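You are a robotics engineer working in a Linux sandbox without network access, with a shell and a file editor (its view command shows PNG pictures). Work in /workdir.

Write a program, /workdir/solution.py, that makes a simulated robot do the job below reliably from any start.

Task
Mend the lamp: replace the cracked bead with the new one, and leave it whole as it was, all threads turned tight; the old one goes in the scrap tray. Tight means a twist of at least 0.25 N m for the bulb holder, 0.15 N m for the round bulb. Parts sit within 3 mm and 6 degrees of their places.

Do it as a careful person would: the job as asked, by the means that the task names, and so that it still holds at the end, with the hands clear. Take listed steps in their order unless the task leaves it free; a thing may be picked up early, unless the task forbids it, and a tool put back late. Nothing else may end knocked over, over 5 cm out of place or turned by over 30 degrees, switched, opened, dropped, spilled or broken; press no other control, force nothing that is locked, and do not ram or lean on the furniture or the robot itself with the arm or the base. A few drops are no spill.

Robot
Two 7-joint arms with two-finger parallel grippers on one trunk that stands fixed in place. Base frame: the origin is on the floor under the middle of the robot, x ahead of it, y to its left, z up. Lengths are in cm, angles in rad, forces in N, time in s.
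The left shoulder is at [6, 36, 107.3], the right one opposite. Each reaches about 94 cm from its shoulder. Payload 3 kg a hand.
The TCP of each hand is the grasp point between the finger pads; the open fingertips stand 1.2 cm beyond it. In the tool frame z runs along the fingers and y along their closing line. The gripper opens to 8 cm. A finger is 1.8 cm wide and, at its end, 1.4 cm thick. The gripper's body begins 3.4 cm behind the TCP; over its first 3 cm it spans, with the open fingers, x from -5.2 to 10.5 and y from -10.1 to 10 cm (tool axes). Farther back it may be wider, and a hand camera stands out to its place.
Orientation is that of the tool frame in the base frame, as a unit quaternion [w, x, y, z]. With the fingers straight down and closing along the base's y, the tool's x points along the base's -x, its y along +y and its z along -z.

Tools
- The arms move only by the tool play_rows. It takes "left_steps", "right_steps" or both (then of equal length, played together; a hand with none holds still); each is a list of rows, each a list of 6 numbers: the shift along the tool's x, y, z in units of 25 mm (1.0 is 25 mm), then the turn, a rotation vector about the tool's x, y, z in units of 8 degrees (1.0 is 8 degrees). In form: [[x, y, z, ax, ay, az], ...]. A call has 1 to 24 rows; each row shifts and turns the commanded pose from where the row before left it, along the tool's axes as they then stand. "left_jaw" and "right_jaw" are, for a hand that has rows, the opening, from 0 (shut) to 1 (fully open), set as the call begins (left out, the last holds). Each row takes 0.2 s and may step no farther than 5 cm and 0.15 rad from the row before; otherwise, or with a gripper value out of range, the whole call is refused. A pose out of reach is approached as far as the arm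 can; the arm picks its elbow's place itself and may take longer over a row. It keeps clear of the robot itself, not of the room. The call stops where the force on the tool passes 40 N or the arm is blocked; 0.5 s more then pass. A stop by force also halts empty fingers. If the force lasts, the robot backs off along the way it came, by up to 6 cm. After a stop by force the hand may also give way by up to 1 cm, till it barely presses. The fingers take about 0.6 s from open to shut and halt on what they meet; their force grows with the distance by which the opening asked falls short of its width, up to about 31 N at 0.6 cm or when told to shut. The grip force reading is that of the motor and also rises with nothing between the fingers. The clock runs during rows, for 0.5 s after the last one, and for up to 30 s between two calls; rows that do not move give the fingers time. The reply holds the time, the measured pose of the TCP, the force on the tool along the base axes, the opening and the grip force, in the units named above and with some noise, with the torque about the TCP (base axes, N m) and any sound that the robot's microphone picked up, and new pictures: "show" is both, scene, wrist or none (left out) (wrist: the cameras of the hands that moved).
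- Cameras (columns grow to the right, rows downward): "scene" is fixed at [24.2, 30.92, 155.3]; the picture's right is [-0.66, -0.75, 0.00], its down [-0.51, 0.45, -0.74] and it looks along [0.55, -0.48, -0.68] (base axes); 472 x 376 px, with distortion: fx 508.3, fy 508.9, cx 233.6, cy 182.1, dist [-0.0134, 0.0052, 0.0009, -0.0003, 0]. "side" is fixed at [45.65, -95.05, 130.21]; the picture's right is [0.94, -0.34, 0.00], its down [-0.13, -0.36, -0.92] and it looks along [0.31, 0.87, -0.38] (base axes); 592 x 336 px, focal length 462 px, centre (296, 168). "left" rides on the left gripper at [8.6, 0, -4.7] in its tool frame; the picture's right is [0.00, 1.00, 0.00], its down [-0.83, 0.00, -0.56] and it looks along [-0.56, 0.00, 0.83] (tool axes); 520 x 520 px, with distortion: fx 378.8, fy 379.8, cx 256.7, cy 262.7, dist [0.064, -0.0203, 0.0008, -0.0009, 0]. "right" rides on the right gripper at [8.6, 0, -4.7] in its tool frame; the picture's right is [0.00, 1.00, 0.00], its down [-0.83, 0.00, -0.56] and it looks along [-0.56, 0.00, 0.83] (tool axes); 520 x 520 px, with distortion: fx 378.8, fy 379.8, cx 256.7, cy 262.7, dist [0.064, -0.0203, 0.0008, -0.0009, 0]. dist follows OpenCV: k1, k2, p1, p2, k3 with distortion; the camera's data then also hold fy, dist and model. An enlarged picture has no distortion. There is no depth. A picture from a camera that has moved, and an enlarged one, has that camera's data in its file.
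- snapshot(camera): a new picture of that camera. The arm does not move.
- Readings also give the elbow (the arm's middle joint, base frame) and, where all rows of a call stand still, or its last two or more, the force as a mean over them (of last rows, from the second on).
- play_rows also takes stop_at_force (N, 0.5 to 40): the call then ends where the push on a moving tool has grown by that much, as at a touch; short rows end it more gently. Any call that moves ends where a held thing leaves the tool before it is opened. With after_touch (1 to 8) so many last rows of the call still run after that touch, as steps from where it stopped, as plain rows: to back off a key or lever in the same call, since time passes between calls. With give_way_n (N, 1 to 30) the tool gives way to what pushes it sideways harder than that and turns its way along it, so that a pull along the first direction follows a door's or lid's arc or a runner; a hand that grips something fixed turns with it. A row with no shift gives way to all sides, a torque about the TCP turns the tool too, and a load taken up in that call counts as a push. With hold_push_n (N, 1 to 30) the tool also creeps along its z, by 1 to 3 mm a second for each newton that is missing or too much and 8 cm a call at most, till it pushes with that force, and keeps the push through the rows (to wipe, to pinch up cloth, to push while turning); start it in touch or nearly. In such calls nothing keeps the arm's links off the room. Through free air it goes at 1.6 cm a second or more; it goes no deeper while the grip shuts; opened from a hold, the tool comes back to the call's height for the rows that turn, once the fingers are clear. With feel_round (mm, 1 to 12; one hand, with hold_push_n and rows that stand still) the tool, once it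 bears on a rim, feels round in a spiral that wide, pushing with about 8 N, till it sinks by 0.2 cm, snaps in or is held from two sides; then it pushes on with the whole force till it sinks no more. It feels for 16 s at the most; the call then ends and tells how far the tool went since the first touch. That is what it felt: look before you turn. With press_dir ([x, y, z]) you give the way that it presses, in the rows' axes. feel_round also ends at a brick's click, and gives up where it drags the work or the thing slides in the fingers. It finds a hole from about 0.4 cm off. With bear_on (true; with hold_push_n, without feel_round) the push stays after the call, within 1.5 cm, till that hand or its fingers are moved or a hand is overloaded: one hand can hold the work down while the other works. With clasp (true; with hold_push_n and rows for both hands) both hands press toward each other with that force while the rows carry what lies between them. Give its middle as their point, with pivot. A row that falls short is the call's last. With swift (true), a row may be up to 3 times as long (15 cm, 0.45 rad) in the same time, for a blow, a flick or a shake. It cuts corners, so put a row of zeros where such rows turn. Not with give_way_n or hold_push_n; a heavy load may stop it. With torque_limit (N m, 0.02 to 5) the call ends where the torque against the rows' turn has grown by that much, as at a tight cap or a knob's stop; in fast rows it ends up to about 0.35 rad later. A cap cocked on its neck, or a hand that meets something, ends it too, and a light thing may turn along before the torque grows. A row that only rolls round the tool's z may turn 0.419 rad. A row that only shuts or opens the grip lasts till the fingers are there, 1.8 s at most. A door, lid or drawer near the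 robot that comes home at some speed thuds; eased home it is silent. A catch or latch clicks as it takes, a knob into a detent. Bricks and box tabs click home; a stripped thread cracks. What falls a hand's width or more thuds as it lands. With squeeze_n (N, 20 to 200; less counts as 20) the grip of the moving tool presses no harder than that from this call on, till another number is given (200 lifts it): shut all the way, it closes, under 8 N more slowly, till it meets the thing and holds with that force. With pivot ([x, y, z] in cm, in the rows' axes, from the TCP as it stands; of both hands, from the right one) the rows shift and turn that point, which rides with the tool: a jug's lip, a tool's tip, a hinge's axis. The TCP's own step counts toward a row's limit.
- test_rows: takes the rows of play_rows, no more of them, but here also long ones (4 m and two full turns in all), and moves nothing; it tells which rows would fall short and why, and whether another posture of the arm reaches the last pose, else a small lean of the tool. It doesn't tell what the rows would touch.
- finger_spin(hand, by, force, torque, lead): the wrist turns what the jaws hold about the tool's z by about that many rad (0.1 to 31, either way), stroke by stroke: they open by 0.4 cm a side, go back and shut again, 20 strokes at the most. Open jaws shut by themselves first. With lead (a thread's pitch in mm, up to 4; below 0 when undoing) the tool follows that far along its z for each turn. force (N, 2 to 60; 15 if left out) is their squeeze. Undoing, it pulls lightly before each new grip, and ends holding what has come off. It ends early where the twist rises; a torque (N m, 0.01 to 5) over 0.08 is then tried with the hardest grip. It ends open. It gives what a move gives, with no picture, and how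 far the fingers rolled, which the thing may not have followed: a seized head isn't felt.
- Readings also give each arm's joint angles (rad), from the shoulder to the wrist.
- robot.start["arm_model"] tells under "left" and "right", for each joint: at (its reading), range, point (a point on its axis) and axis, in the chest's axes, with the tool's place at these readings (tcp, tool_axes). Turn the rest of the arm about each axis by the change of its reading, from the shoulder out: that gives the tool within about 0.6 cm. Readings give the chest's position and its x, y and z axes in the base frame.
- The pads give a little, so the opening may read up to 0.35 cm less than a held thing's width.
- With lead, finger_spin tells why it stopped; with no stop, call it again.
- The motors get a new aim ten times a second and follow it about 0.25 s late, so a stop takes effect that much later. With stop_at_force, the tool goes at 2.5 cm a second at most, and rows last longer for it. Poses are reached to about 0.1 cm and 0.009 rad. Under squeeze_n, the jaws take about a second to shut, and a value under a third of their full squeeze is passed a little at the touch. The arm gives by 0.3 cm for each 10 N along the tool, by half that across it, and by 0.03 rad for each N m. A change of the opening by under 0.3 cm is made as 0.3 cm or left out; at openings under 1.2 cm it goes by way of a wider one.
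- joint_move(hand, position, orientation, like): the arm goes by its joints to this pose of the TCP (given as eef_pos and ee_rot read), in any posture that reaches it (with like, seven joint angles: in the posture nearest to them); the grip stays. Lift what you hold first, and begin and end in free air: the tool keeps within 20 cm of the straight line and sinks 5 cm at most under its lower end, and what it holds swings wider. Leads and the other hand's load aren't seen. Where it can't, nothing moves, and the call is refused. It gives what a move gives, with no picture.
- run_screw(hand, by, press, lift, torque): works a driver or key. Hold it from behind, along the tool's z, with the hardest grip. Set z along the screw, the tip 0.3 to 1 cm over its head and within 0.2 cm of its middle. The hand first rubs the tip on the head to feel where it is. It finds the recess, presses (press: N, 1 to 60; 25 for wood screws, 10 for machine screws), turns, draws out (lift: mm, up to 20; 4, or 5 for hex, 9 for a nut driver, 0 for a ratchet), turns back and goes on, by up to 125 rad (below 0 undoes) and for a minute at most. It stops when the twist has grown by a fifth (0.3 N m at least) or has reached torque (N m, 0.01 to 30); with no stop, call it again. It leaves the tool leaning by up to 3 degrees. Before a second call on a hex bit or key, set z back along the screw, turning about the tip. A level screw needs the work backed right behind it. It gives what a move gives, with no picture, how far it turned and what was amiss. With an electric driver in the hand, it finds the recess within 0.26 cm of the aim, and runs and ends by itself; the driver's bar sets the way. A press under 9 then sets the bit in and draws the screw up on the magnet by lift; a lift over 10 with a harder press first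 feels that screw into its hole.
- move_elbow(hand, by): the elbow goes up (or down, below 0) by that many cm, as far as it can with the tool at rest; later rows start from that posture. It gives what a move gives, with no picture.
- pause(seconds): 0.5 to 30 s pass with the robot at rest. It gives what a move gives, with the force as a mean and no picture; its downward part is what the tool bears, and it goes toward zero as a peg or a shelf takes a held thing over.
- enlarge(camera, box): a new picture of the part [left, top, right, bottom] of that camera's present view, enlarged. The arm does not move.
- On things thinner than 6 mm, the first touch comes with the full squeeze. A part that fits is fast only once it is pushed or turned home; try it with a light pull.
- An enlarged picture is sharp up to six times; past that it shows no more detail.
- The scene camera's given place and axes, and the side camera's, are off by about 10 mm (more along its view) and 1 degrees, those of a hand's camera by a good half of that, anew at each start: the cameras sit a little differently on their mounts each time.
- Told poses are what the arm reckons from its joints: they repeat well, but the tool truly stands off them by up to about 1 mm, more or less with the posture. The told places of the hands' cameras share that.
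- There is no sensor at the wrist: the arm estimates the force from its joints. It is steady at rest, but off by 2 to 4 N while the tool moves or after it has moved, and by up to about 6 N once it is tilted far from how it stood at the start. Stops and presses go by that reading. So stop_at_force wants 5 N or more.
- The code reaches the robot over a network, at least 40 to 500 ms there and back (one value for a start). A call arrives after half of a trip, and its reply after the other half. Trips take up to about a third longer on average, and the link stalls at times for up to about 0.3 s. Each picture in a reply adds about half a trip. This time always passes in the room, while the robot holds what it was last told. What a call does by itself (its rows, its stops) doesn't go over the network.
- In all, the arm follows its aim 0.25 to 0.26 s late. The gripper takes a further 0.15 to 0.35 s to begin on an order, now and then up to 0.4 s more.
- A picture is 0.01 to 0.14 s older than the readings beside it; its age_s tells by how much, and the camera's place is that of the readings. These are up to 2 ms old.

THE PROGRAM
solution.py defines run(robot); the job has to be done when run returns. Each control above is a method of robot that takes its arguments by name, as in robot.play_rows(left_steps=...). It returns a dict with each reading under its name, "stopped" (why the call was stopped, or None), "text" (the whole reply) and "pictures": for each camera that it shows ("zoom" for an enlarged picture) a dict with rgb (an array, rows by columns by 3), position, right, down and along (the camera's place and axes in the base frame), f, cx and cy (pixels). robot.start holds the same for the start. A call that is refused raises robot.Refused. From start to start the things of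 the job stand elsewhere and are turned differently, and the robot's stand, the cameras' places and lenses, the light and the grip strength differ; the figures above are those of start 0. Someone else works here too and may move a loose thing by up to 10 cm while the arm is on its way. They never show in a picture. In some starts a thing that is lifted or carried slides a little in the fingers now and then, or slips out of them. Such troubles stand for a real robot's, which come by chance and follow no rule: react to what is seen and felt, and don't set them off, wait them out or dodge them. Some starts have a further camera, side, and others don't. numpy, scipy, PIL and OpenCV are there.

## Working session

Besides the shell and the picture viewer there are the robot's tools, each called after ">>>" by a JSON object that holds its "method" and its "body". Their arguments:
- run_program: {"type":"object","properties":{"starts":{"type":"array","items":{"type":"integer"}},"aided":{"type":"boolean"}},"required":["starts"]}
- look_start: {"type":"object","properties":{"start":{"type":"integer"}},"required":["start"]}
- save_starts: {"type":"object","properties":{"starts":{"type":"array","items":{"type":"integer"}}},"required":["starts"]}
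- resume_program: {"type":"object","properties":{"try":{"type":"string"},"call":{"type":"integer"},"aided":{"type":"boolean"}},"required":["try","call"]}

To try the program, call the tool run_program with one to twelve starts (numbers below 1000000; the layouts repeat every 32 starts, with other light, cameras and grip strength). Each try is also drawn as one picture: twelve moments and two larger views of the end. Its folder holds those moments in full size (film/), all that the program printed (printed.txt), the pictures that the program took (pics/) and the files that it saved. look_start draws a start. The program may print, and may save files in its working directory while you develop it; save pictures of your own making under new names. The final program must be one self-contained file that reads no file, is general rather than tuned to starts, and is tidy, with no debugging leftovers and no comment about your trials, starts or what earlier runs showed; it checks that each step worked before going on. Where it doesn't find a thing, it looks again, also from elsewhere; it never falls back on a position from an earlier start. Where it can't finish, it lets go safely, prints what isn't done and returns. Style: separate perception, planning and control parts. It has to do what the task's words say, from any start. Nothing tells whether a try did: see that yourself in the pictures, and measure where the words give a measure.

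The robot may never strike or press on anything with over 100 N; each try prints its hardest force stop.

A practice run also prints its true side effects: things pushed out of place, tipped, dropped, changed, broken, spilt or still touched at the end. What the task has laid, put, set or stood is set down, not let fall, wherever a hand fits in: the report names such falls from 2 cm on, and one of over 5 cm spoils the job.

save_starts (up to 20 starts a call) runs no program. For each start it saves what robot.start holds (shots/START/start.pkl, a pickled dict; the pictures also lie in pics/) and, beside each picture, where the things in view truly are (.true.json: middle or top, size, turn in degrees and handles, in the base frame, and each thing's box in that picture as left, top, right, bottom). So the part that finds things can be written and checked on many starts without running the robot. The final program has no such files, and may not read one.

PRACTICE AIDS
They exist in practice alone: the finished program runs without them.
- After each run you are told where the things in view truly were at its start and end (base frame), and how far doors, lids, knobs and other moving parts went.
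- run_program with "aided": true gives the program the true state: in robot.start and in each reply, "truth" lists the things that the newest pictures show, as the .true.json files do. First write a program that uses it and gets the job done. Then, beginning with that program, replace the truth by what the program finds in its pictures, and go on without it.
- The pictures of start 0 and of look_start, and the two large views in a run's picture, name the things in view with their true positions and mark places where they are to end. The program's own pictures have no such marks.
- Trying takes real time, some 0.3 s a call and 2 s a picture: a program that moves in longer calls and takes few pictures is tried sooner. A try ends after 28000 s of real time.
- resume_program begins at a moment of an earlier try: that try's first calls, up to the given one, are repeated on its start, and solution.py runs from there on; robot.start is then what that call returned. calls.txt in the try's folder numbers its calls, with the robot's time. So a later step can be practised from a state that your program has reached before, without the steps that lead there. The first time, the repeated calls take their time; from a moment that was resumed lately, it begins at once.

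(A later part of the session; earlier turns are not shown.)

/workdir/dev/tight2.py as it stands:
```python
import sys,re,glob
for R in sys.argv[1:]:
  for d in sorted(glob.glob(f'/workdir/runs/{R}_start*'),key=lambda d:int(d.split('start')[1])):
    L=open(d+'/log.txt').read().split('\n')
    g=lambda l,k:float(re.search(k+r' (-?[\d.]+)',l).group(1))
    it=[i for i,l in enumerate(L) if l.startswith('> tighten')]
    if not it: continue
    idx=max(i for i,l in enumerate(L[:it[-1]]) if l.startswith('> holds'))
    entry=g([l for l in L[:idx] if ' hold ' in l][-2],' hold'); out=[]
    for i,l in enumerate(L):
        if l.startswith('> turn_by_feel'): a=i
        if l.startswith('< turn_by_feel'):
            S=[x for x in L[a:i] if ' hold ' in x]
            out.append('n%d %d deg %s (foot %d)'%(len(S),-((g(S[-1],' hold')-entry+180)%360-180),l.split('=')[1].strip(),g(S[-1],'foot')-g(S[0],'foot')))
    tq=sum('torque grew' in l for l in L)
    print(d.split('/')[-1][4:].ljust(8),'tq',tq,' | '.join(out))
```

```bash
cd /workdir && python dev/tight2.py 025 | cut -c1-200; grep -h "DROPPED" runs/025_start*/log.txt | cut -c1-110 | head -30; f() { grep -v "^> look_at\|^< look_at\|^< vantage\|follow_base" $1 | sed -E 's/q4 [0-9.]+ //; s/^ +//' | cut -c1-175; }; echo; f runs/025_start0/log.txt | grep -B14 -m1 "missed the ring"
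```

```text
start0   tq 1 n42 31 deg 0.33 (foot 0) | n13 36 deg 0.55 (foot -2)
start5   tq 1 n42 18 deg 0.16 (foot -2) | n15 33 deg 0.53 (foot 0)
start9   tq 2 n42 129 deg 0.44 (foot 0) | n12 135 deg 0.41 (foot -1) | n13 141 deg 0.54 (foot -1)
start10  tq 3 n41 28 deg 0.34 (foot -1) | n13 34 deg 0.42 (foot -1) | n13 39 deg 0.68 (foot -3)
start11  tq 0 n41 28 deg 0.37 (foot -1) | n12 35 deg 0.42 (foot 0) | n12 39 deg 0.52 (foot -3)
start13  tq 1 n42 21 deg 0.30 (foot -1) | n12 28 deg 0.32 (foot -1) | n12 36 deg 0.40 (foot 0) | n12 42 deg 0.57 (foot -1)
start29  tq 2 n41 28 deg 0.34 (foot -1) | n12 35 deg 0.55 (foot -1)
DROPPED lamp top set_aside [70.79, -26.76, 96.53] ['heard: thud']
DROPPED lamp top put_on_rod [68.23, 3.47, 99.05] []
DROPPED cracked bead discard [73.36, -10.95, 93.11] []
DROPPED new bead put_on_rod [69.49, -6.17, 93.46] ['heard: thud']
DROPPED collar lift [64.01, -14.93, 88.95] []
DROPPED ring lift [63.98, -14.95, 89.33] []
DROPPED cracked bead lift [64.21, -15.06, 87.29] []
DROPPED new bead put_on_rod [69.31, 3.74, 93.28] ['heard: thud']
DROPPED lamp top set_aside [77.78, -6.81, 96.45] ['heard: thud']
DROPPED collar set_aside [68.22, -30.93, 93.0] ['heard: thud']
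DROPPED cracked bead discard [73.62, -11.19, 92.93] ['heard: thud']
DROPPED ring set_aside [69.74, -18.57, 92.85] ['heard: thud']
DROPPED lamp top put_on_rod [75.11, -16.75, 97.85] ['heard: thud']
DROPPED collar set_aside [70.79, -42.11, 93.36] ['heard: thud']
DROPPED ring put_on_rod [73.3, -39.19, 87.34] []
DROPPED ring set_aside [62.86, -46.35, 92.99] ['heard: thud']
DROPPED collar put_on_rod [67.15, -37.99, 93.87] ['heard: thud, thud']

> take right ring
> reach_for right ring True
< grip right ring True = Plan([ 70.98 -56.39  75.31   0.     0.    -0.3 ] m2.5)  
[200] 407.7 r n16 right_jaw=0.55 [ 71.41 -36.62  93.08] F [ 0.7  0.6 -0.6] M -0.13 w 4.45 q7 -0.19
[201] 412.1 r n18 right_jaw=0.55 [ 71.16 -56.42  80.26] F [-0.6  0.4  1.4] M 0.14 w 4.45 q7 0.00
> locate right ring
[202] 413.1 r n1 show=wrist [ 71.16 -56.43  80.3 ] F [-0.6  0.5  1.5] M 0.14 w 4.45 q7 0.00
< spot view ring [ 70.98 -56.39  73.98   0.     0.     0.  ] = True [ 70.99 -56.4   73.98   0.     0.     0.  ] ERR [-0.01 -0.1  -0.02] tilt 0/0 
< locate = True  
[203] 414.4 r n1  [ 71.16 -56.44  80.3 ] F [-0.5  0.5  1.6] M 0.14 w 4.45 q7 0.00
[204] 417.6 r n12 stop_at_force=8 [ 71.15 -56.43  75.25] F [-0.3  0.5  0.7] M 0.12 w 4.45 q7 0.00
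[205] 418.6 r n1  [ 71.16 -56.43  75.26] F [-0.3  0.5  0.7] M 0.13 w 4.45 q7 0.00
[206] 419.8 r n2  [ 70.92 -56.44  75.35] F [-0.2  0.3  0.5] M 0.08 w 4.45 q7 0.00
[207] 421.2 r n1 right_jaw=0.00 [ 70.92 -56.44  75.33] F [-0.2  0.4  0.5] M 0.07 w 0.0 q7 0.00
! take Trouble the fingers missed the ring
```

```bash
cd /workdir && f() { grep -v "^> look_at\|^< look_at\|^< vantage\|follow_base" $1 | sed -E 's/q4 [0-9.]+ //; s/^ +//' | cut -c1-185; }; f runs/025_start0/log.txt | grep -A4 -m1 "^> recover"; f runs/025_start0/log.txt | awk '/^> mount lamp top/{f=1} /^> put_on_rod/{f=0} f' | grep -v "^\[.*n[0-9]*  \[\|show=wrist" | head -64
```

```text
> recover
[125] 232.1 r n1 right_jaw=0.76 [ 70.88 -28.7   96.57] F [-0.5  0.8 -0.8] M 0.08 w 6.12 q7 -1.06
[126] 233.3 r n2  [ 70.95 -28.63 101.52] F [-0.2 -0.6 -0.4] M 0.03 w 6.12 q7 -1.09
> locate right lamp top [ 70.88 -28.7   96.57  -0.01   0.01   1.35]
[127] 234.3 r n1 show=wrist [ 70.93 -28.63 101.52] F [-0.5 -0.6  0.2] M -0.03 w 6.12 q7 -1.09
> mount lamp top
< grip right lamp top = Plan([ 69.82 -34.    78.96   0.83  -0.09  -1.68] m2.5)  
> move_aside right lamp top (right)
> take right lamp top
> reach_for right lamp top False
< grip right lamp top False = Plan([ 69.82 -34.    78.96   0.83  -0.09  -1.68] m2.5)  
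[252] 514.5 r n17 right_jaw=0.76 [ 70.23 -29.07  93.04] F [ 0.6  0.1 -0.2] M 0.08 w 6.12 q7 0.43
[253] 519.3 r n20 right_jaw=0.76 [ 69.67 -37.77  82.28] F [ 0.1 -1.1  0.2] M 0.04 w 6.12 q7 0.82
> locate right lamp top
< spot view lamp top [ 70.34 -29.13  75.07   0.89  -0.1    3.93] = True [ 70.36 -29.07  74.88   0.89  -0.09   4.71] ERR [ 0.02 -0.49  0.05] tilt 51/61 cpu 1.3
< locate = True  cpu 1.3
[256] 525.9 r n12 stop_at_force=8 [ 70.14 -33.99  78.76] F [-0.4 -1.5  0.2] M -0.09 w 6.12 q7 0.81
[259] 530.0 r n1 right_jaw=0.00 [ 69.9  -33.92  78.78] F [-0.4 -1.7 -0.1] M -0.11 w 4.33 q7 0.80
> lift right
[260] 531.6 r n4 stop_at_force=8 [ 69.85 -33.89  80.27] F [ 0.  -0.8 -2.4] M -0.11 w 4.33 q7 0.82
< in_hand view lamp top [ 70.32 -29.04  76.35   0.89  -0.09  -1.68] = [ 70.32 -29.04  76.35   0.89  -0.09  -1.68] shift [0. 0. 0.] ERR [-0.02 -0.56  0.02] tilt 50/61 
> set_aside right (right)
< setting_aside right (right) () = Plan([ 71.02 -36.87  80.22  -0.01  -0.05  -0.02] m2.5)  
< in_hand view lamp top [ 71.04 -36.97  78.88   0.     0.    -0.01] = [ 71.11 -36.96  79.68   0.    -0.    -0.01] shift [0.07 0.01 0.79] ERR [0.21 0.04 1.18] tilt 0/10 
[266] 546.7 r n7 stop_at_force=12.00 [ 71.36 -36.95  80.8 ] F [-1.4 -0.9  6.6] M 0.15 w 4.33 q7 0.05
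[267] 549.4 r n20 stop_at_force=12.00 [ 71.43 -36.99  80.83] F [-0.6  0.3  0.8] M 0.13 w 4.33 q7 0.04 stopped in row 10 (right hand): the force on the tool changed by as much as was ask
[268] 552.1 r n24 stop_at_force=12.00 [ 71.32 -36.93  80.82] F [0.4 0.  1.5] M 0.16 w 4.33 q7 0.05 stopped in row 9 (right hand): the force on the tool changed by as much as was asked; 
[269] 554.5 r n24 stop_at_force=12.00 [ 71.29 -36.95  80.81] F [1.  0.  1.1] M 0.04 w 4.33 q7 0.04 stopped in row 8 (right hand): the force on the tool changed by as much as was asked; 
[270] 557.0 r n23 stop_at_force=12.00 [ 71.35 -36.92  80.82] F [0.4 0.1 0.9] M -0.08 w 4.33 q7 0.05 stopped in row 8 (right hand): the force on the tool changed by as much as was asked;
< setting_aside right (right) ([ 71.02 -36.87  79.43  -0.01  -0.05  -0.02]) = Plan([ 70.99 -42.87  79.43  -0.01  -0.05  -0.11] m2.5)  
< in_hand view lamp top [ 70.78 -42.88  78.95  -0.     0.    -0.12] = [ 70.56 -42.88  78.97  -0.     0.04  -0.12] shift [-0.22  0.    0.02] ERR [ 0.32 -0.07  1.17] tilt 2/12 
[274] 565.0 r n7 stop_at_force=12.00 [ 71.03 -42.94  80.8 ] F [-2.2  1.1  5.8] M 0.08 w 4.33 q7 0.04
[275] 568.0 r n20 stop_at_force=12.00 [ 71.33 -42.99  80.79] F [-1.1  0.5 -0.2] M 0.23 w 4.33 q7 0.04 stopped in row 11 (right hand): the force on the tool changed by as much as was ask
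[276] 570.5 r n23 stop_at_force=12.00 [ 71.38 -42.98  80.78] F [-0.6  0.7  0.4] M 0.2 w 4.33 q7 0.04 stopped in row 8 (right hand): the force on the tool changed by as much as was asked
[277] 572.9 r n23 stop_at_force=12.00 [ 71.42 -42.96  80.79] F [-0.7  0.   0.7] M -0.03 w 4.33 q7 0.02 stopped in row 8 (right hand): the force on the tool changed by as much as was ask
[278] 575.6 r n23 stop_at_force=12.00 [ 71.39 -42.99  80.78] F [0.2 0.  0.1] M -0.01 w 4.33 q7 0.02 stopped in row 9 (right hand): the force on the tool changed by as much as was asked;
< setting_aside right (right) ([ 71.02 -36.87  79.43  -0.01  -0.05  -0.02], [ 70.99 -42.87  79.46  -0.01  -0.05  -0.11]) = Plan([ 65.02 -35.37  79.41  -0.    -0.08   0.01] m2.5)  
< in_hand view lamp top [ 64.58 -35.41  79.04   0.     0.02   0.01] = [ 63.99 -35.45  79.16  -0.01   0.1    0.01] shift [-0.58 -0.04  0.12] ERR [ 0.26 -0.03  1.15] tilt 5/16 
[282] 583.9 r n7 stop_at_force=12.00 [ 65.09 -35.37  80.78] F [ 0.  -0.8  5.3] M 0.15 w 4.33 q7 0.05
[283] 586.6 r n20 stop_at_force=12.00 [ 65.13 -35.39  80.76] F [ 1.  -0.2  1.1] M 0.07 w 4.33 q7 0.05 stopped in row 9 (right hand): the force on the tool changed by as much as was aske
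[284] 588.9 r n23 stop_at_force=12.00 [ 65.13 -35.41  80.74] F [0.5 0.  1.3] M 0.18 w 4.33 q7 0.05 stopped in row 8 (right hand): the force on the tool changed by as much as was asked; 
[285] 591.4 r n23 stop_at_force=12.00 [ 65.08 -35.37  80.69] F [ 0.6 -0.1  0.8] M 0.13 w 4.33 q7 0.05 stopped in row 9 (right hand): the force on the tool changed by as much as was aske
[286] 594.0 r n22 stop_at_force=12.00 [ 65.08 -35.37  80.67] F [2.  0.3 0.8] M 0.09 w 4.33 q7 0.05 stopped in row 9 (right hand): the force on the tool changed by as much as was asked; 
! set_aside Trouble something is in the way wherever the lamp top is to stand
! move_aside Trouble something is in the way wherever the lamp top is to stand
! mount Trouble something is in the way wherever the lamp top is to stand
> recover
> lift right
[287] 595.6 r n4 stop_at_force=8 [ 65.03 -35.38  82.17] F [ 0.6  0.  -1.8] M 0.15 w 4.33 q7 0.04
> set_aside right (right)
< setting_aside right (right) () = Plan([ 71.15 -36.9   79.34   0.01  -0.17  -0.01] m2.5)  
< in_hand view lamp top [ 70.13 -36.93  78.81   0.     0.01  -0.01] = [ 70.13 -36.93  78.81   0.     0.01  -0.01] shift [0. 0. 0.] ERR [ 0.65 -0.04  1.11] tilt 0/17 
[291] 603.5 r n7 stop_at_force=12.00 [ 71.18 -36.88  80.71] F [-1.8  0.3  6. ] M 0.1 w 4.33 q7 0.02
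[292] 606.3 r n20 stop_at_force=12.00 [ 71.25 -36.93  80.68] F [-0.7  0.5  0.2] M 0.07 w 4.33 q7 0.01 stopped in row 10 (right hand): the force on the tool changed by as much as was ask
[293] 609.0 r n23 stop_at_force=12.00 [ 71.21 -36.89  80.67] F [-0.1  0.8  0.2] M 0.12 w 4.33 q7 0.01 stopped in row 9 (right hand): the force on the tool changed by as much as was aske
[294] 611.7 r n23 stop_at_force=12.00 [ 71.18 -36.9   80.65] F [-0.6  0.9  0.1] M 0.0 w 4.33 q7 0.01 stopped in row 10 (right hand): the force on the tool changed by as much as was aske
[295] 614.4 r n23 stop_at_force=12.00 [ 71.18 -36.9   80.62] F [0.  0.8 0.4] M 0.11 w 4.33 q7 0.02 stopped in row 10 (right hand): the force on the tool changed by as much as was asked;
< setting_aside right (right) ([ 71.15 -36.9   79.35   0.01  -0.17  -0.01]) = Plan([ 71.15 -42.92  79.34  -0.01  -0.17  -0.11] m2.5)  
< in_hand view lamp top [ 70.07 -42.85  78.87  -0.     0.01  -0.1 ] = [ 70.07 -42.85  78.87  -0.     0.01  -0.1 ] shift [0. 0. 0.] ERR [ 1.08 -0.15  0.87] tilt 0/22 
[299] 622.5 r n7 stop_at_force=12.00 [ 71.1  -42.93  80.6 ] F [ 1.  -0.2  3.9] M 0.13 w 4.33 q7 -0.01
[300] 625.4 r n20 stop_at_force=12.00 [ 71.24 -42.95  80.55] F [2.  0.  0.6] M 0.27 w 4.33 q7 -0.01 stopped in row 10 (right hand): the force on the tool changed by as much as was asked
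[301] 628.1 r n22 stop_at_force=12.00 [ 71.17 -42.91  80.5 ] F [ 0.9 -0.4  1.1] M 0.08 w 4.33 q7 -0.01 stopped in row 10 (right hand): the force on the tool changed by as much as was as
[302] 631.0 r n21 stop_at_force=12.00 [ 71.16 -42.85  80.43] F [1.3 0.9 1.6] M 0.12 w 4.33 q7 0.00 stopped in row 10 (right hand): the force on the tool changed by as much as was asked;
[303] 633.6 r n20 stop_at_force=12.00 [ 71.17 -42.91  80.36] F [0.4 0.7 1.7] M 0.02 w 4.33 q7 -0.00 stopped in row 9 (right hand): the force on the tool changed by as much as was asked;
< setting_aside right (right) ([ 71.15 -36.9   79.35   0.01  -0.17  -0.01], [ 71.15 -42.92  79.35  -0.01  -0.17  -0.11]) = Plan([ 65.15 -35.4   79.34   0.01  -0.17   0.01] m2.5)  
< in_hand view lamp top [ 64.03 -35.45  78.93   0.01   0.     0.01] = [ 64.03 -35.45  78.93   0.01   0.     0.01] shift [0. 0. 0.] ERR [ 1.73 -0.07  0.63] tilt 0/30 
[307] 641.9 r n7 stop_at_force=12.00 [ 65.01 -35.34  80.4 ] F [-0.1  0.1 -0.7] M 0.15 w 4.33 q7 0.00
[308] 644.8 r n20 stop_at_force=12.00 [ 65.08 -35.34  80.29] F [ 0.7 -0.2  0.2] M 0.06 w 4.33 q7 0.00 stopped in row 10 (right hand): the force on the tool changed by as much as was ask
[309] 647.5 r n19 stop_at_force=12.00 [ 65.13 -35.38  80.13] F [2.1 0.2 1. ] M 0.16 w 4.33 q7 0.01 stopped in row 9 (right hand): the force on the tool changed by as much as was asked; 
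```

```bash
cd /workdir && wc -l src/*.py && cat dev/build.sh && ls runs | tail -5
```

```text
  171 src/00_head.py
  489 src/10_perception.py
  306 src/20_planning.py
  168 src/30_control.py
  488 src/40_job.py
 1622 total
#!/bin/bash
cd /workdir
S="src/00_head.py src/10_perception.py src/20_planning.py src/30_control.py src/40_job.py"
case $1 in
 dev) cat $S dev/hooks.py $2 > solution.py;;
 final) cat $S > solution.py;;
esac
python -c "import ast;ast.parse(open('solution.py').read())" && wc -l solution.py
025_start29
025_start30
025_start5
025_start6
025_start9
```

```bash
cd /workdir && cat src/00_head.py src/10_perception.py
```

```text
"""Mend the bead lamp.

The right hand unscrews the lamp's top (holder, shade and bulb in one piece) and sets it aside
with the collar and the ring, swaps the cracked bead for the new one, builds the lamp up again
and turns it tight. The left hand helps where a part or the tray is beyond the right one's reach.

Lengths are in cm, in the base frame unless said otherwise. A pose is the 6-vector
(x, y, z, lean x, lean y, spin): the thing is spun about the vertical and then leant by a level
rotation vector. With neither, a part stands upright and a hand points down.
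"""
from dataclasses import dataclass, field, replace
from functools import cached_property

import cv2
import numpy as np
from scipy import ndimage
from scipy.optimize import least_squares
from scipy.spatial.transform import Rotation


# ======================================================================================
# The lamp, and shared geometry
# ======================================================================================

@dataclass(frozen=True)
class Part:
    """A round part. Its pose is that of the middle of its underside; heights count from there."""
    name: str
    height: float
    radius: float
    width: float = 0.0      # between the fingers
    grip: float = 0.0       # height of the point that is gripped


NEW_BEAD = Part('new bead', 3.4, 2.3, 4.6, 1.7)
OLD_BEAD = Part('cracked bead', 3.4, 2.3, 4.6, 1.7)
RING = Part('ring', 1.0, 1.4, 2.8, 0.5)
COLLAR = Part('collar', 1.2, 1.2, 2.4, 0.6)
TOP = Part('lamp top', 8.8, 4.6, 4.5, 6.55)
BASE = Part('lamp base', 13.1, 6.3)
TRAY = Part('scrap tray', 2.2, 5.9)

FOOT_HEIGHT = 2.2
BASE_SEAT = 6.6             # where the bead sits on the base
SHADE_HEIGHT = 4.05
TRAY_SIZE = np.array([9.5, 8.5])
TRAY_FLOOR = 0.4
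UP = np.array([0.0, 0.0, 1.0])
FINGERS_DOWN = np.diag([-1.0, 1.0, -1.0])


class Trouble(Exception):
    """A step did not work."""


def unit(v):
    return v / np.maximum(np.linalg.norm(v, axis=-1, keepdims=True), 1e-12)


def frame_of(pose):
    """A part's axes, as columns, at one pose or many."""
    pose = np.asarray(pose, float)
    lean = Rotation.from_rotvec(pose[..., 3:6] * [1, 1, 0])
    spin = Rotation.from_rotvec(pose[..., 3:6] * UP)
    return (lean * spin).as_matrix()


def axes_of(pose):
    """The tool's axes, as columns, at one pose or many."""
    return frame_of(pose) @ FINGERS_DOWN


def lean_toward(axis):
    """The level rotation vector that takes the vertical to this axis."""
    return unit(np.cross(UP, axis))[..., :2] * np.arccos(np.clip(axis[..., 2:], -1, 1))


def pose_of(position, frame, spin_near=0.0):
    """The pose (or poses) with this frame whose spin is nearest to the given one."""
    lean = lean_toward(frame[..., 2])
    back = Rotation.from_rotvec(-np.insert(lean, 2, 0, axis=-1)).as_matrix() @ frame
    spin = np.arctan2(back[..., 1, 0], back[..., 0, 0])
    spin = spin + 2 * np.pi * np.round((spin_near - spin) / (2 * np.pi))
    return np.concatenate([position, lean, spin[..., None]], axis=-1)


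def upright(point, spin=0.0):
    return np.array([*point[:3], 0, 0, spin], float)


def tilt_of(pose):
    return np.hypot(pose[..., 3], pose[..., 4])


def point_on(pose, height):
    """The point at this height on a part's axis."""
    return pose[..., :3] + height * frame_of(pose)[..., 2]


def shifted(pose, by):
    """The pose (or poses), moved by a vector."""
    pose = np.array(pose, float)
    pose[..., :3] += by
    return pose


def at_height(pose, z):
    pose = np.array(pose, float)
    pose[..., 2] = z
    return pose


def backed_off(pose, distance):
    """The tool's pose, drawn back along the fingers."""
    return shifted(pose, -distance * axes_of(pose)[..., 2])


def apart(a, b):
    """The level distance between two points or poses."""
    return np.linalg.norm(np.asarray(a)[..., :2] - np.asarray(b)[..., :2], axis=-1)


@dataclass
class Scene:
    """What is known of the table and of the things on it."""
    table: object = None                            # a TableMap
    places: dict = field(default_factory=dict)      # the pose of each thing that is off the rod
    stack: list = field(default_factory=list)       # the loose parts on the rod, lowest first

    def seat(self, part=None):
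        """Where this part sits on the rod, or where the next one will."""
        below = self.stack[:self.stack.index(part)] if part in self.stack else self.stack
        return shifted(self.places[BASE], UP * (BASE_SEAT + sum(p.height for p in below)))

    def place(self, part):
        return self.seat(part) if part in self.stack else self.places.get(part)

    def things(self):
        """Every part whose place is known, with its pose."""
        return {**self.places, **{part: self.seat(part) for part in self.stack}}

    def forget(self, part):
        self.places.pop(part, None)
        if part in self.stack:
            self.stack.remove(part)

    def put(self, part, pose):
        """Note where a part is: on the rod or elsewhere."""
        self.forget(part)
        if part is not TRAY and apart(pose, self.places[BASE]) < 1.0:
            self.stack.append(part)
        else:
            self.places[part] = pose

    def level_at(self, point):
        """The height of what a small part rests on here: the lamp's foot, the tray's floor or the table."""
        if apart(point, self.places[BASE]) < BASE.radius - 0.3:
            return self.table.level + FOOT_HEIGHT
        return self.table.level + TRAY_FLOOR * self.in_tray(point)

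    def in_tray(self, point):
        tray = self.places.get(TRAY)
        return tray is not None and bool(np.all(np.abs((point[:3] - tray[:3]) @ frame_of(tray))[:2] < TRAY_SIZE / 2))

    def rod_tip(self):
        return point_on(self.places[BASE], BASE.height)

    def lamp_top(self):
        return max(self.rod_tip()[2], self.seat()[2])


# ======================================================================================
# Perception
# ======================================================================================

# Least and greatest hue, and least saturation, with the table's grey taken as neutral.
HUES = {'green': (105, 160, 0.25), 'teal': (165, 200, 0.28), 'orange': (6, 24, 0.55),
        'red': (-18, 9, 0.45), 'brass': (24, 58, 0.42)}
MOUNT_SPREAD = np.array([0.5, 0.5, 0.7, 0.008, 0.008, 0.008])


@dataclass(frozen=True, eq=False)
class Piece:
    """A convex piece of one colour, as a cloud of points."""
    colour: str
    points: np.ndarray

    def placed(self, pose):
        return Piece(self.colour, self.points @ frame_of(pose).T + pose[:3])

    def raised(self, height):
        return Piece(self.colour, self.points + UP * height)


def turned_piece(colour, profile):
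    """The body of revolution with this profile of radii and heights."""
    angles = np.linspace(0, 2 * np.pi, 48, endpoint=False)
    return Piece(colour, np.array([(r * np.cos(a), r * np.sin(a), z) for r, z in profile for a in angles]))


def round_piece(colour, radius, half_height, middle, latitude):
    angles = np.linspace(-latitude, latitude, 19)
    return turned_piece(colour, zip(radius * np.cos(angles), middle + half_height * np.sin(angles)))


def tray_piece(corner=1.2):
    wall = turned_piece('red', [(corner - 0.3, 0), (corner, TRAY.height - 0.1)]).points
    return Piece('red', wall + np.sign(wall + 1e-9) * [*(TRAY_SIZE / 2 - corner), 0])


def finger_pieces(pose, opening):
    one = np.array([(x * wide, opening / 2 + y, z) for x in (-1, 1)
                    for wide, thick, z in ((1.0, 1.6, 1.35), (1.4, 4.0, -3.4)) for y in (-0.05, thick)])
    return [Piece('black', (one * [1, side, 1]) @ FINGERS_DOWN).placed(pose) for side in (-1, 1)]


BEAD_PIECE = turned_piece('teal', [(r, 1.7 + side * z) for r, z in ((2.3, 0), (2.22, 0.55), (1.82, 1.22), (1.12, 1.7))
                                   for side in (-1, 1)])
BEAD_HOLE = turned_piece('dark', [(0.6, 3.4)])
RING_PIECE = turned_piece('brass', [(1.39, 0), (1.39, RING.height)])

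# The first piece of each shape is the one by whose colour it is looked for.
SHAPES = {
    NEW_BEAD: [BEAD_PIECE, BEAD_HOLE],
    OLD_BEAD: [BEAD_PIECE, BEAD_HOLE],
    RING: [RING_PIECE],
    COLLAR: [turned_piece('black', [(1.19, 0), (1.19, COLLAR.height)])],
    TOP: [turned_piece('green', [(1.5, 1.7), (3.2, 2.6), (4.58, SHADE_HEIGHT)]),
          round_piece('pale', 2.23, 2.22, TOP.grip, 1.5),
          turned_piece('brass', [(1.3, 0), (1.3, 1.2)]),
          turned_piece('brass', [(1.2, 3.4)])],
    BASE: [Piece('orange', BEAD_PIECE.points).raised(FOOT_HEIGHT),
           turned_piece('pale', [(5.99, 0), (5.99, 1.9), (5.75, FOOT_HEIGHT - 0.05)])],
    TRAY: [tray_piece()],
}


def solid(part, pose):
    """All the part's points at a pose."""
    return np.vstack([piece.placed(pose).points for piece in SHAPES[part]])


def ramp(values, zero, one):
    return np.clip((values - zero) / (one - zero), 0, 1)


def sample(image, pixels):
    """The image's values at an array of pixel positions; zero outside it."""
    shape = pixels.shape[:-1]
    rows = pixels.reshape(-1, shape[-1], 2).astype(np.float32)
    return cv2.remap(image, rows, None, cv2.INTER_LINEAR).reshape(*shape, *image.shape[2:])


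class Camera:
    """What is learnt of a hand's camera: how it sits on its mount, and how it shows the table's grey."""

    def __init__(self):
        self.mount = np.zeros(6)
        self.grey = None
        self.calibrated = False


class View:
    """A hand camera's picture, freed of distortion and colour cast."""

    def __init__(self, camera, picture, tool, opening):
        self.camera, self.tool = camera, tool
        self.foreground = finger_pieces(tool, opening)
        self.focal, self.centre = picture['f'], np.array([picture['cx'], picture['cy']])
        self.position = np.array(picture['position'], float)
        self.axes = Rotation.from_matrix(np.array([picture[k] for k in ('right', 'down', 'along')]).T).as_matrix()
        rgb, self.covered = self.undistorted(picture)
        if camera.grey is None:
            _, saturation, value = cv2.split(cv2.cvtColor(rgb, cv2.COLOR_RGB2HSV))
            camera.grey = np.median(rgb[(saturation < 0.25) & (value > 0.15) & (self.clear() > 0)], axis=0)
        self.rgb = rgb / camera.grey
        self.hsv = cv2.cvtColor(cv2.GaussianBlur(self.rgb, (0, 0), 0.8), cv2.COLOR_RGB2HSV)
        self.masks = {}

    def undistorted(self, picture):
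        """The picture as a pinhole camera would take it, and a mask of the pixels that it covers."""
        rgb = np.asarray(picture['rgb'], np.float32) / 255
        size = rgb.shape[1::-1]
        lens, pinhole = (np.array([[self.focal, 0, self.centre[0]], [0, fy, self.centre[1]], [0, 0, 1]])
                         for fy in (picture.get('fy', self.focal), self.focal))
        distortion = np.array(picture.get('dist', np.zeros(5)), float)
        source, _ = cv2.initUndistortRectifyMap(lens, distortion, None, pinhole, size, cv2.CV_32FC2)
        covered = ((source > 2) & (source < np.array(size) - 3)).all(-1)
        return cv2.remap(rgb, source, None, cv2.INTER_LINEAR, borderMode=cv2.BORDER_REPLICATE), covered.astype(np.uint8)

    def local(self, points, mount=None):
        """The points in the camera's own axes."""
        mount = self.camera.mount if mount is None else mount
        return ((points - self.position) @ self.axes - mount[:3]) @ Rotation.from_rotvec(mount[3:]).as_matrix()

    def project(self, points):
        local = self.local(points)
        return self.centre + self.focal * local[..., :2] / np.maximum(local[..., 2:], 1.0)

    def outline(self, piece):
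        """Evenly spaced points round the piece's outline, their pixels and the outward normals."""
        pixels = self.project(piece.points)
        hull = cv2.convexHull(pixels.astype(np.float32), returnPoints=False)[:, 0]
        loop = np.r_[hull, hull[0]]
        way = np.r_[0, np.cumsum(np.linalg.norm(np.diff(pixels[loop], axis=0), axis=1))]
        stops = np.linspace(0, way[-1], int(np.clip(way[-1] / 5, 24, 140)), endpoint=False)
        points = np.stack([np.interp(stops, way, column) for column in piece.points[loop].T], 1)
        pixels = self.project(points)
        tangents = np.roll(pixels, -1, 0) - np.roll(pixels, 1, 0)
        return points, pixels, unit(tangents[:, ::-1] * [1, -1])

    def clear(self, pieces=()):
        """A mask of the pixels outside the fingers, what they hold, and these pieces."""
        mask = self.covered.copy()
        for piece in [*self.foreground, *pieces]:
            pixels = np.clip(self.project(piece.points), -5000, 5000).round().astype(np.int32)
            cv2.fillConvexPoly(mask, cv2.convexHull(pixels), 0)
        return mask

    def hidden(self, points, piece):
        """Which of the points lie behind the piece."""
        _, rim, normals = self.outline(piece)
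        inside = (self.project(points) @ normals.T - (rim * normals).sum(1)).max(1) < 3
        farther = np.linalg.norm(points - self.position, axis=1) > np.linalg.norm(piece.points.mean(0) - self.position)
        return inside & farther & (points[:, 2] < piece.points[:, 2].max() - 0.15)

    def mask(self, colour):
        """How much each pixel has this colour, from 0 to 1."""
        if colour not in self.masks:
            hue, saturation, value = cv2.split(self.hsv)
            if colour == 'pale':
                mask = ramp(value, 1.0, 1.25) * ramp(saturation, 0.35, 0.25)
            elif colour == 'dark':
                mask = ramp(value, 0.6, 0.4)
            elif colour == 'black':
                mask = ramp(value, 0.55, 0.4) * ramp(saturation, 0.6, 0.45)
            else:
                low, high, least = HUES[colour]
                off = np.abs((hue - (low + high) / 2 + 180) % 360 - 180) - (high - low) / 2
                mask = ramp(off, 3, -1) * ramp(saturation, least - 0.1, least + 0.05) * ramp(value, 0.08, 0.16)
            if colour == 'brass':
                glare = ramp((self.rgb * self.camera.grey)[..., :2].min(2), 0.88, 0.95)
                mask = np.maximum(mask, glare)
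            self.masks[colour] = mask.astype(np.float32)
        return self.masks[colour]

    def edges(self, colour, pixels, normals, reach, gloss):
        """How far along each normal the colour ends in a sharp edge, and whether one was found.

        Over the last few pixels, as many as gloss tells, a sheen may hide the colour.
        """
        steps = np.arange(-reach - gloss - 3, reach + 6)
        lines = pixels[:, None] + steps[:, None] * normals[:, None]
        aside = normals[:, None, ::-1] * [1, -1]
        rgb = np.mean([sample(self.rgb, lines + k * aside) for k in (-1.5, 0, 1.5)], axis=0)
        contrast = np.linalg.norm(np.gradient(rgb, axis=1), axis=2)
        mask = sample(self.mask(colour), lines)
        tried = np.flatnonzero(np.abs(steps) <= reach)
        before, here, after = (contrast[:, tried + k] for k in (-1, 0, 1))
        sharpness = (here >= np.maximum(before, after)) * (here - (contrast[:, tried - 3] + contrast[:, tried + 3]) / 2)
< truncated lines 361-379 >
...2).astype(np.uint8)


@dataclass
class Match:
    """The edges found for a shape in one view."""
    points: np.ndarray      # on the shape, in its own frame
    planes: np.ndarray      # normals of the planes through the camera that should touch it there
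    shown: float            # the share of the outline that nothing hides
    support: float          # the share of that which lies on an edge


def match(view, shape, pose, others, reach):
    """Look for the shape's outline near where the pose puts it."""
    own, clear = [piece.placed(pose) for piece in shape], view.clear()
    points, planes = [np.zeros((0, 3))], [np.zeros((0, 3))]
    whole = shown = supported = 0
    for piece in own:
        rim, pixels, normals = view.outline(piece)
        seen = (sample(clear, pixels + 3 * normals) > 0) & (sample(clear, pixels - 3 * normals) > 0)
        for other in own + others:
            if other is not piece and seen.any():
                seen &= ~view.hidden(rim, other)
        whole, shown = whole + len(seen), shown + seen.sum()
        if seen.any():
            rim, pixels, normals = rim[seen], pixels[seen], normals[seen]
            offsets, found = view.edges(piece.colour, pixels, normals, reach, len(seen) // 12)
            across = ((pixels - view.centre) * normals).sum(1) + offsets
            points.append((rim[found] - pose[:3]) @ frame_of(pose))
            planes.append(unit(np.c_[normals, -across / view.focal])[found])
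            supported += np.sum(found & (np.abs(offsets) < 1.3 + len(seen) / 70))
    return Match(np.vstack(points), np.vstack(planes), shown / whole, supported / max(shown, 1))


def fit(views, shape, pose, spread, others, mount_spread=np.zeros(6), reaches=(24, 10, 5, 3)):
    """Move the shape, and the camera on its mount, till the outline lies on edges in all views.

    The spreads tell how far each number may be expected to be off. Returns the pose and the matches.
    """
    camera = views[0].camera
    spread = np.r_[spread, mount_spread]
    free = spread > 0
    prior, state = np.r_[pose, camera.mount * ~free[6:]], np.r_[pose, camera.mount]

    def unpack(scaled):
        full = prior.copy()
        full[free] += scaled * spread[free]
        return full

    def residuals(scaled, matches, tolerance):
        full = unpack(scaled)
        frame = frame_of(full[:6])
        off = np.concatenate([view.focal * (unit(view.local(m.points @ frame.T + full[:3], full[6:])) * m.planes).sum(1)
                              for view, m in zip(views, matches)])
        return np.r_[0.5 * np.sign(off) * np.sqrt(np.log1p((off / tolerance) ** 2)), scaled]

    for reach in reaches:
        matches = [match(view, shape, state[:6], others, reach) for view in views]
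        start = (state - prior)[free] / spread[free]
        state = unpack(least_squares(residuals, start, args=(matches, reach / 5), method='lm', xtol=1e-3).x)
        camera.mount = state[6:]
    return state[:6], [match(view, shape, state[:6], others, 4) for view in views]


def blobs(view, piece, height, around, span, clear):
    """Points at this height near another, where the piece's colour forms a blob of its size; the best first."""
    radius = np.linalg.norm(piece.points[:, :2], axis=1).max()
    x, y = np.meshgrid(*(c + np.arange(-span - radius, span + radius, radius / 5) for c in around[:2]))
    plane = np.dstack([x, y, np.full_like(x, height)])
    laid = sample(view.mask(piece.colour) * clear, view.project(plane))
    response = cv2.GaussianBlur(laid, (0, 0), 3) - cv2.GaussianBlur(laid, (0, 0), 6)
    peaks = (response == ndimage.maximum_filter(response, 7)) & (response > 0.1)
    return plane[peaks][np.argsort(-response[peaks])]


class TableMap:
    """The table's level and edges, and a height map of whatever stands on it besides the known things."""

    LOW, HIGH = np.array([30, -75, 0]), np.array([118, 60, 30])

    def __init__(self, level, views, known):
        self.level = level
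        cells = np.moveaxis(np.mgrid[tuple(map(slice, self.LOW, self.HIGH))], 0, -1) + UP * level
        # Space that is seen against bare table is empty.
        empty, other = np.zeros(cells.shape[:3], bool), np.zeros(cells.shape[:2], bool)
        for view in views:
            pixels = view.project(cells)
            unknown = ndimage.binary_erosion(view.clear(known), iterations=8) & (view.bare_table == 0)
            empty |= sample(view.bare_table, pixels) > 0
            other |= sample(unknown.astype(np.uint8), pixels[:, :, 0]) > 0
        regions, _ = ndimage.label(ndimage.binary_opening(empty[..., 0], iterations=2))
        if not regions.any():
            raise Trouble('the table was not seen')
        ground = cells[:, :, 0]
        top = ground[regions == 1 + np.argmax(np.bincount(regions.ravel())[1:])]
        self.front, self.left = np.percentile(top[:, 0], 0.5) - 0.5, np.percentile(top[:, 1], 99.5) + 0.5
        taken = other & ~empty[..., 0] & (ground[..., 0] > self.front + 2) & (ground[..., 1] < self.left - 2)
        for piece in known:
            if piece.points[:, 2].min() < level + 1:
                middle = piece.points.mean(0)
                taken &= apart(ground, middle) > apart(piece.points, middle).max() + 1.0
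        taken = ndimage.binary_opening(taken, np.ones((2, 2)))
        filled = taken[..., None] & np.logical_and.accumulate(~empty, axis=2)
        self.field = ndimage.distance_transform_edt(~filled) - 0.5 if filled.any() else np.full(filled.shape, 99.0)

    def distance(self, points):
        """From points to the nearest thing on the map."""
        index = points - self.LOW - UP * self.level
        inside = np.clip(index, 0, self.HIGH - self.LOW - 1)
        within = ndimage.map_coordinates(self.field, np.moveaxis(inside, -1, 0), order=1)
        return np.hypot(np.maximum(within, 0), np.linalg.norm(index - inside, axis=-1))


@dataclass
class Sighting:
    pose: np.ndarray
    shown: float
    support: float


class Eyes:
    """Finds the things in views, and keeps the scene up to date."""

    # Besides upright, a dropped part may come to rest at these tilts.
    TILTS = {TOP: np.radians([52, 126]), RING: [np.pi / 2], COLLAR: [np.pi / 2]}
    # The least share of the outline that must be in sight, and of that on edges, for a find to count.
    ENOUGH = {RING: (0.75, 0.7), COLLAR: (0.75, 0.7), NEW_BEAD: (0.5, 0.55), OLD_BEAD: (0.5, 0.45),
              TOP: (0.3, 0.6), BASE: (0.25, 0.6), TRAY: (0.45, 0.5)}

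    def __init__(self, scene):
        self.scene = scene

    def shape(self, part):
        if part is not BASE:
            return SHAPES[part]
        shape = SHAPES[BASE] + [RING_PIECE.raised(BASE_SEAT - RING.height)]
        covered = BASE_SEAT + sum(p.height for p in self.scene.stack)
        if covered < BASE.height:
            shape.append(turned_piece('brass', [(0.5, covered), (0.5, BASE.height - 0.15), (0.38, BASE.height)]))
        return shape

    def pieces(self, without=()):
        return [piece.placed(pose) for part, pose in self.scene.things().items() if part not in without
                for piece in self.shape(part) if piece is not BEAD_HOLE]

    def whole_lamp(self):
        """The base and all that is on it, as one shape."""
        shape, height = self.shape(BASE), BASE_SEAT
        for part in self.scene.stack:
            shape = shape + [piece.raised(height) for piece in SHAPES[part] if piece is not BEAD_HOLE]
            height += part.height
        return shape

    # ---- at the start

    def find_lamp(self, views):
        """Find the whole lamp while the table's level is not known yet. True if it was found."""
        shape = self.whole_lamp()
        bead, shade = (next(p for p in shape if p.colour == colour) for colour in ('orange', 'green'))
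        guesses = []
        for view in views:
            for level in view.position[2] - np.arange(30, 70, 2.0):
                beads, shades = (blobs(view, p, level + p.points[:, 2].mean(), view.position, 50, view.clear())[:4]
                                 for p in (bead, shade))
                guesses += [(apart(a, b), upright([*a[:2], level])) for a in beads for b in shades]
        for _, guess in sorted(guesses, key=lambda g: g[0])[:6]:
            views[0].camera.mount = np.zeros(6)
            pose, matches = fit(views, shape, guess, [2, 2, 2, 0, 0, 0], [], MOUNT_SPREAD)
            if any(m.shown > 0.3 and m.support > 0.55 for m in matches):
                self.scene.places[BASE] = pose
                return True
        return False

    def calibrate(self, views, spread):
        """Fit the camera's mount to views of the lamp, whose place is known to this spread."""
        scene = self.scene
        scene.places[BASE], matches = fit(views, self.whole_lamp(), scene.places[BASE], [spread] * 3 + [0] * 3,
                                          self.pieces((BASE, TRAY, *scene.stack)), MOUNT_SPREAD, (40, 24, 10, 5, 3))
        views[0].camera.calibrated = np.median([m.support for m in matches]) > 0.6

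    def map_table(self, views):
        self.scene.table = TableMap(self.scene.places[BASE][2], views, self.pieces())

    # ---- single things

    def refine(self, view, part, pose, spread, reaches=(24, 10, 5, 3)):
        """Fit a part to one view; it tilts about the point by which it is gripped."""
        shape = [piece.raised(-part.grip) for piece in self.shape(part)]
        centred = np.r_[point_on(pose, part.grip), pose[3:]]
        centred, (found,) = fit([view], shape, centred, spread, self.pieces((part, TRAY)), reaches=reaches)
        return Sighting(np.r_[point_on(centred, -part.grip), centred[3:]], found.shown, found.support)

    def counts(self, part, sighting):
        shown, support = self.ENOUGH[part]
        return sighting.shown > shown and sighting.support > support

    def looks_right(self, view, part, pose):
        """Is the silhouette filled with the part's colour? Only the cracked bead has pale chips."""
        if part is BASE:
            return True
        key, *rest = (piece.placed(pose) for piece in SHAPES[part])
        inside = ndimage.binary_erosion(view.clear([key]) < view.clear(rest), iterations=2)
        if not inside.any() or view.mask(key.colour)[inside].mean() < (0.3 if part is TRAY else 0.5):
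            return False
        chips = ndimage.binary_opening(inside & (view.mask('pale') > 0.5) & (view.hsv[..., 0] < 80))
        return key.colour != 'teal' or (chips.sum() > 0.025 * inside.sum()) == (part is OLD_BEAD)

    def on_table(self, view, part, point):
        """Is there bare table round the point, or the lamp's foot or the tray under it?"""
        table = self.scene.table
        angles = np.linspace(0, 2 * np.pi, 32, endpoint=False)
        around = view.project(point + (1.3 * part.radius + 0.6) * np.c_[np.cos(angles), np.sin(angles), 0 * angles])
        bare = sample(view.bare_table, around).sum() / max(sample(view.clear(), around).sum(), 8)
        within = point[0] > table.front and point[1] < table.left
        return within and (bare > 0.2 or part is BASE or self.level_under(part, point) > table.level)

    def level_under(self, part, point):
        return self.scene.table.level if part in (BASE, TRAY) else self.scene.level_at(point)

    def resting(self, part, point, tilt, way):
        """The pose in which the part rests at this tilt, with its first piece over the point."""
        pose = np.array([0, 0, 0, -tilt * np.sin(way), tilt * np.cos(way), way])
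        aside = point - SHAPES[part][0].placed(pose).points.mean(0)
        return shifted(pose, [*aside[:2], self.level_under(part, point) - solid(part, pose)[:, 2].min()])

    def find(self, view, part, around, span):
        """The pose of a thing that rests within the span of a point, or None."""
        key, level = SHAPES[part][0], self.scene.table.level
        clear = view.clear([p for p in self.pieces((part,)) if p.colour == key.colour])
        points = [p for rise in (0, FOOT_HEIGHT)
                  for p in blobs(view, key, level + rise + key.points[:, 2].mean(), around, span, clear)
                  if abs(self.level_under(part, p) - level - rise) < 1 and self.on_table(view, part, p)][:6]
        spins = np.arange(6) * np.pi / 6 if part is TRAY else [0]
        spread = [1.5, 1.5, 0.04, 0, 0, 0.3 * (part is TRAY)]
        found = [self.refine(view, part, self.resting(part, p, 0, spin), spread) for p in points for spin in spins]
        if not any(self.counts(part, s) and s.support > 0.85 for s in found):
            found += [self.refine(view, part, self.resting(part, p, tilt, way), [1.5, 1.5, 0.1, 0.2, 0.2, 0])
                      for p in points[:3] for tilt in self.TILTS.get(part, ()) for way in np.arange(8) * np.pi / 4]
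        found = [s for s in found if self.counts(part, s) and self.looks_right(view, part, s.pose)]
        best = max(found, key=lambda s: s.support - 0.005 * apart(s.pose, around) - 0.05 * tilt_of(s.pose), default=None)
        return best and best.pose

    def on_rod(self, view, part):
        """The part's pose if it is on top of the stack, or None."""
        if part is TOP:
            found = self.refine(view, part, self.scene.seat(part), [0.2, 0.2, 0.5, 0, 0, 0])
        else:
            found = self.refine(view, part, self.scene.seat(part), [0.12, 0.12, 0.08, 0, 0, 0], (6, 4, 3))
        seen = found.shown > 0.2 and found.support > 0.35 and self.looks_right(view, part, found.pose)
        return found.pose if seen else None

    def follow_base(self, view):
        """Take the base's place anew if the view shows it. True if it does."""
        found = self.refine(view, BASE, self.scene.places[BASE], [0.5, 0.5, 0.08, 0, 0, 0])
        pose = found.pose if self.counts(BASE, found) else self.find(view, BASE, found.pose, 20)
        if pose is not None:
            self.scene.places[BASE] = pose
        return pose is not None

    def spot(self, view, part, around):
        """Look for a thing on the rod, then near a point, then all over the table. True if it was seen."""
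        scene = self.scene
        if part is BASE:
            return self.follow_base(view)
        if part not in scene.places:
            self.follow_base(view)
        below = [p for p in scene.stack if p is not part]
        without = Eyes(replace(scene, stack=below))
        pose = None if part is TRAY or TOP in below else without.on_rod(view, part)
        for span in (3, 40):
            pose = without.find(view, part, around, span) if pose is None else pose
        if pose is not None:
            scene.put(part, pose)
        return pose is not None

    def in_hand(self, view, part, expected):
        """The pose of a held part, which may have slid or swung in the fingers."""
        spread = [0.06, 0.06, 0.5, 0.04, 0.04, 0] if part is TOP else [0.15, 0.15, 0.5, 0, 0, 0]
        found = self.refine(view, part, expected, spread)
        return found.pose if found.support > 0.35 else expected
```

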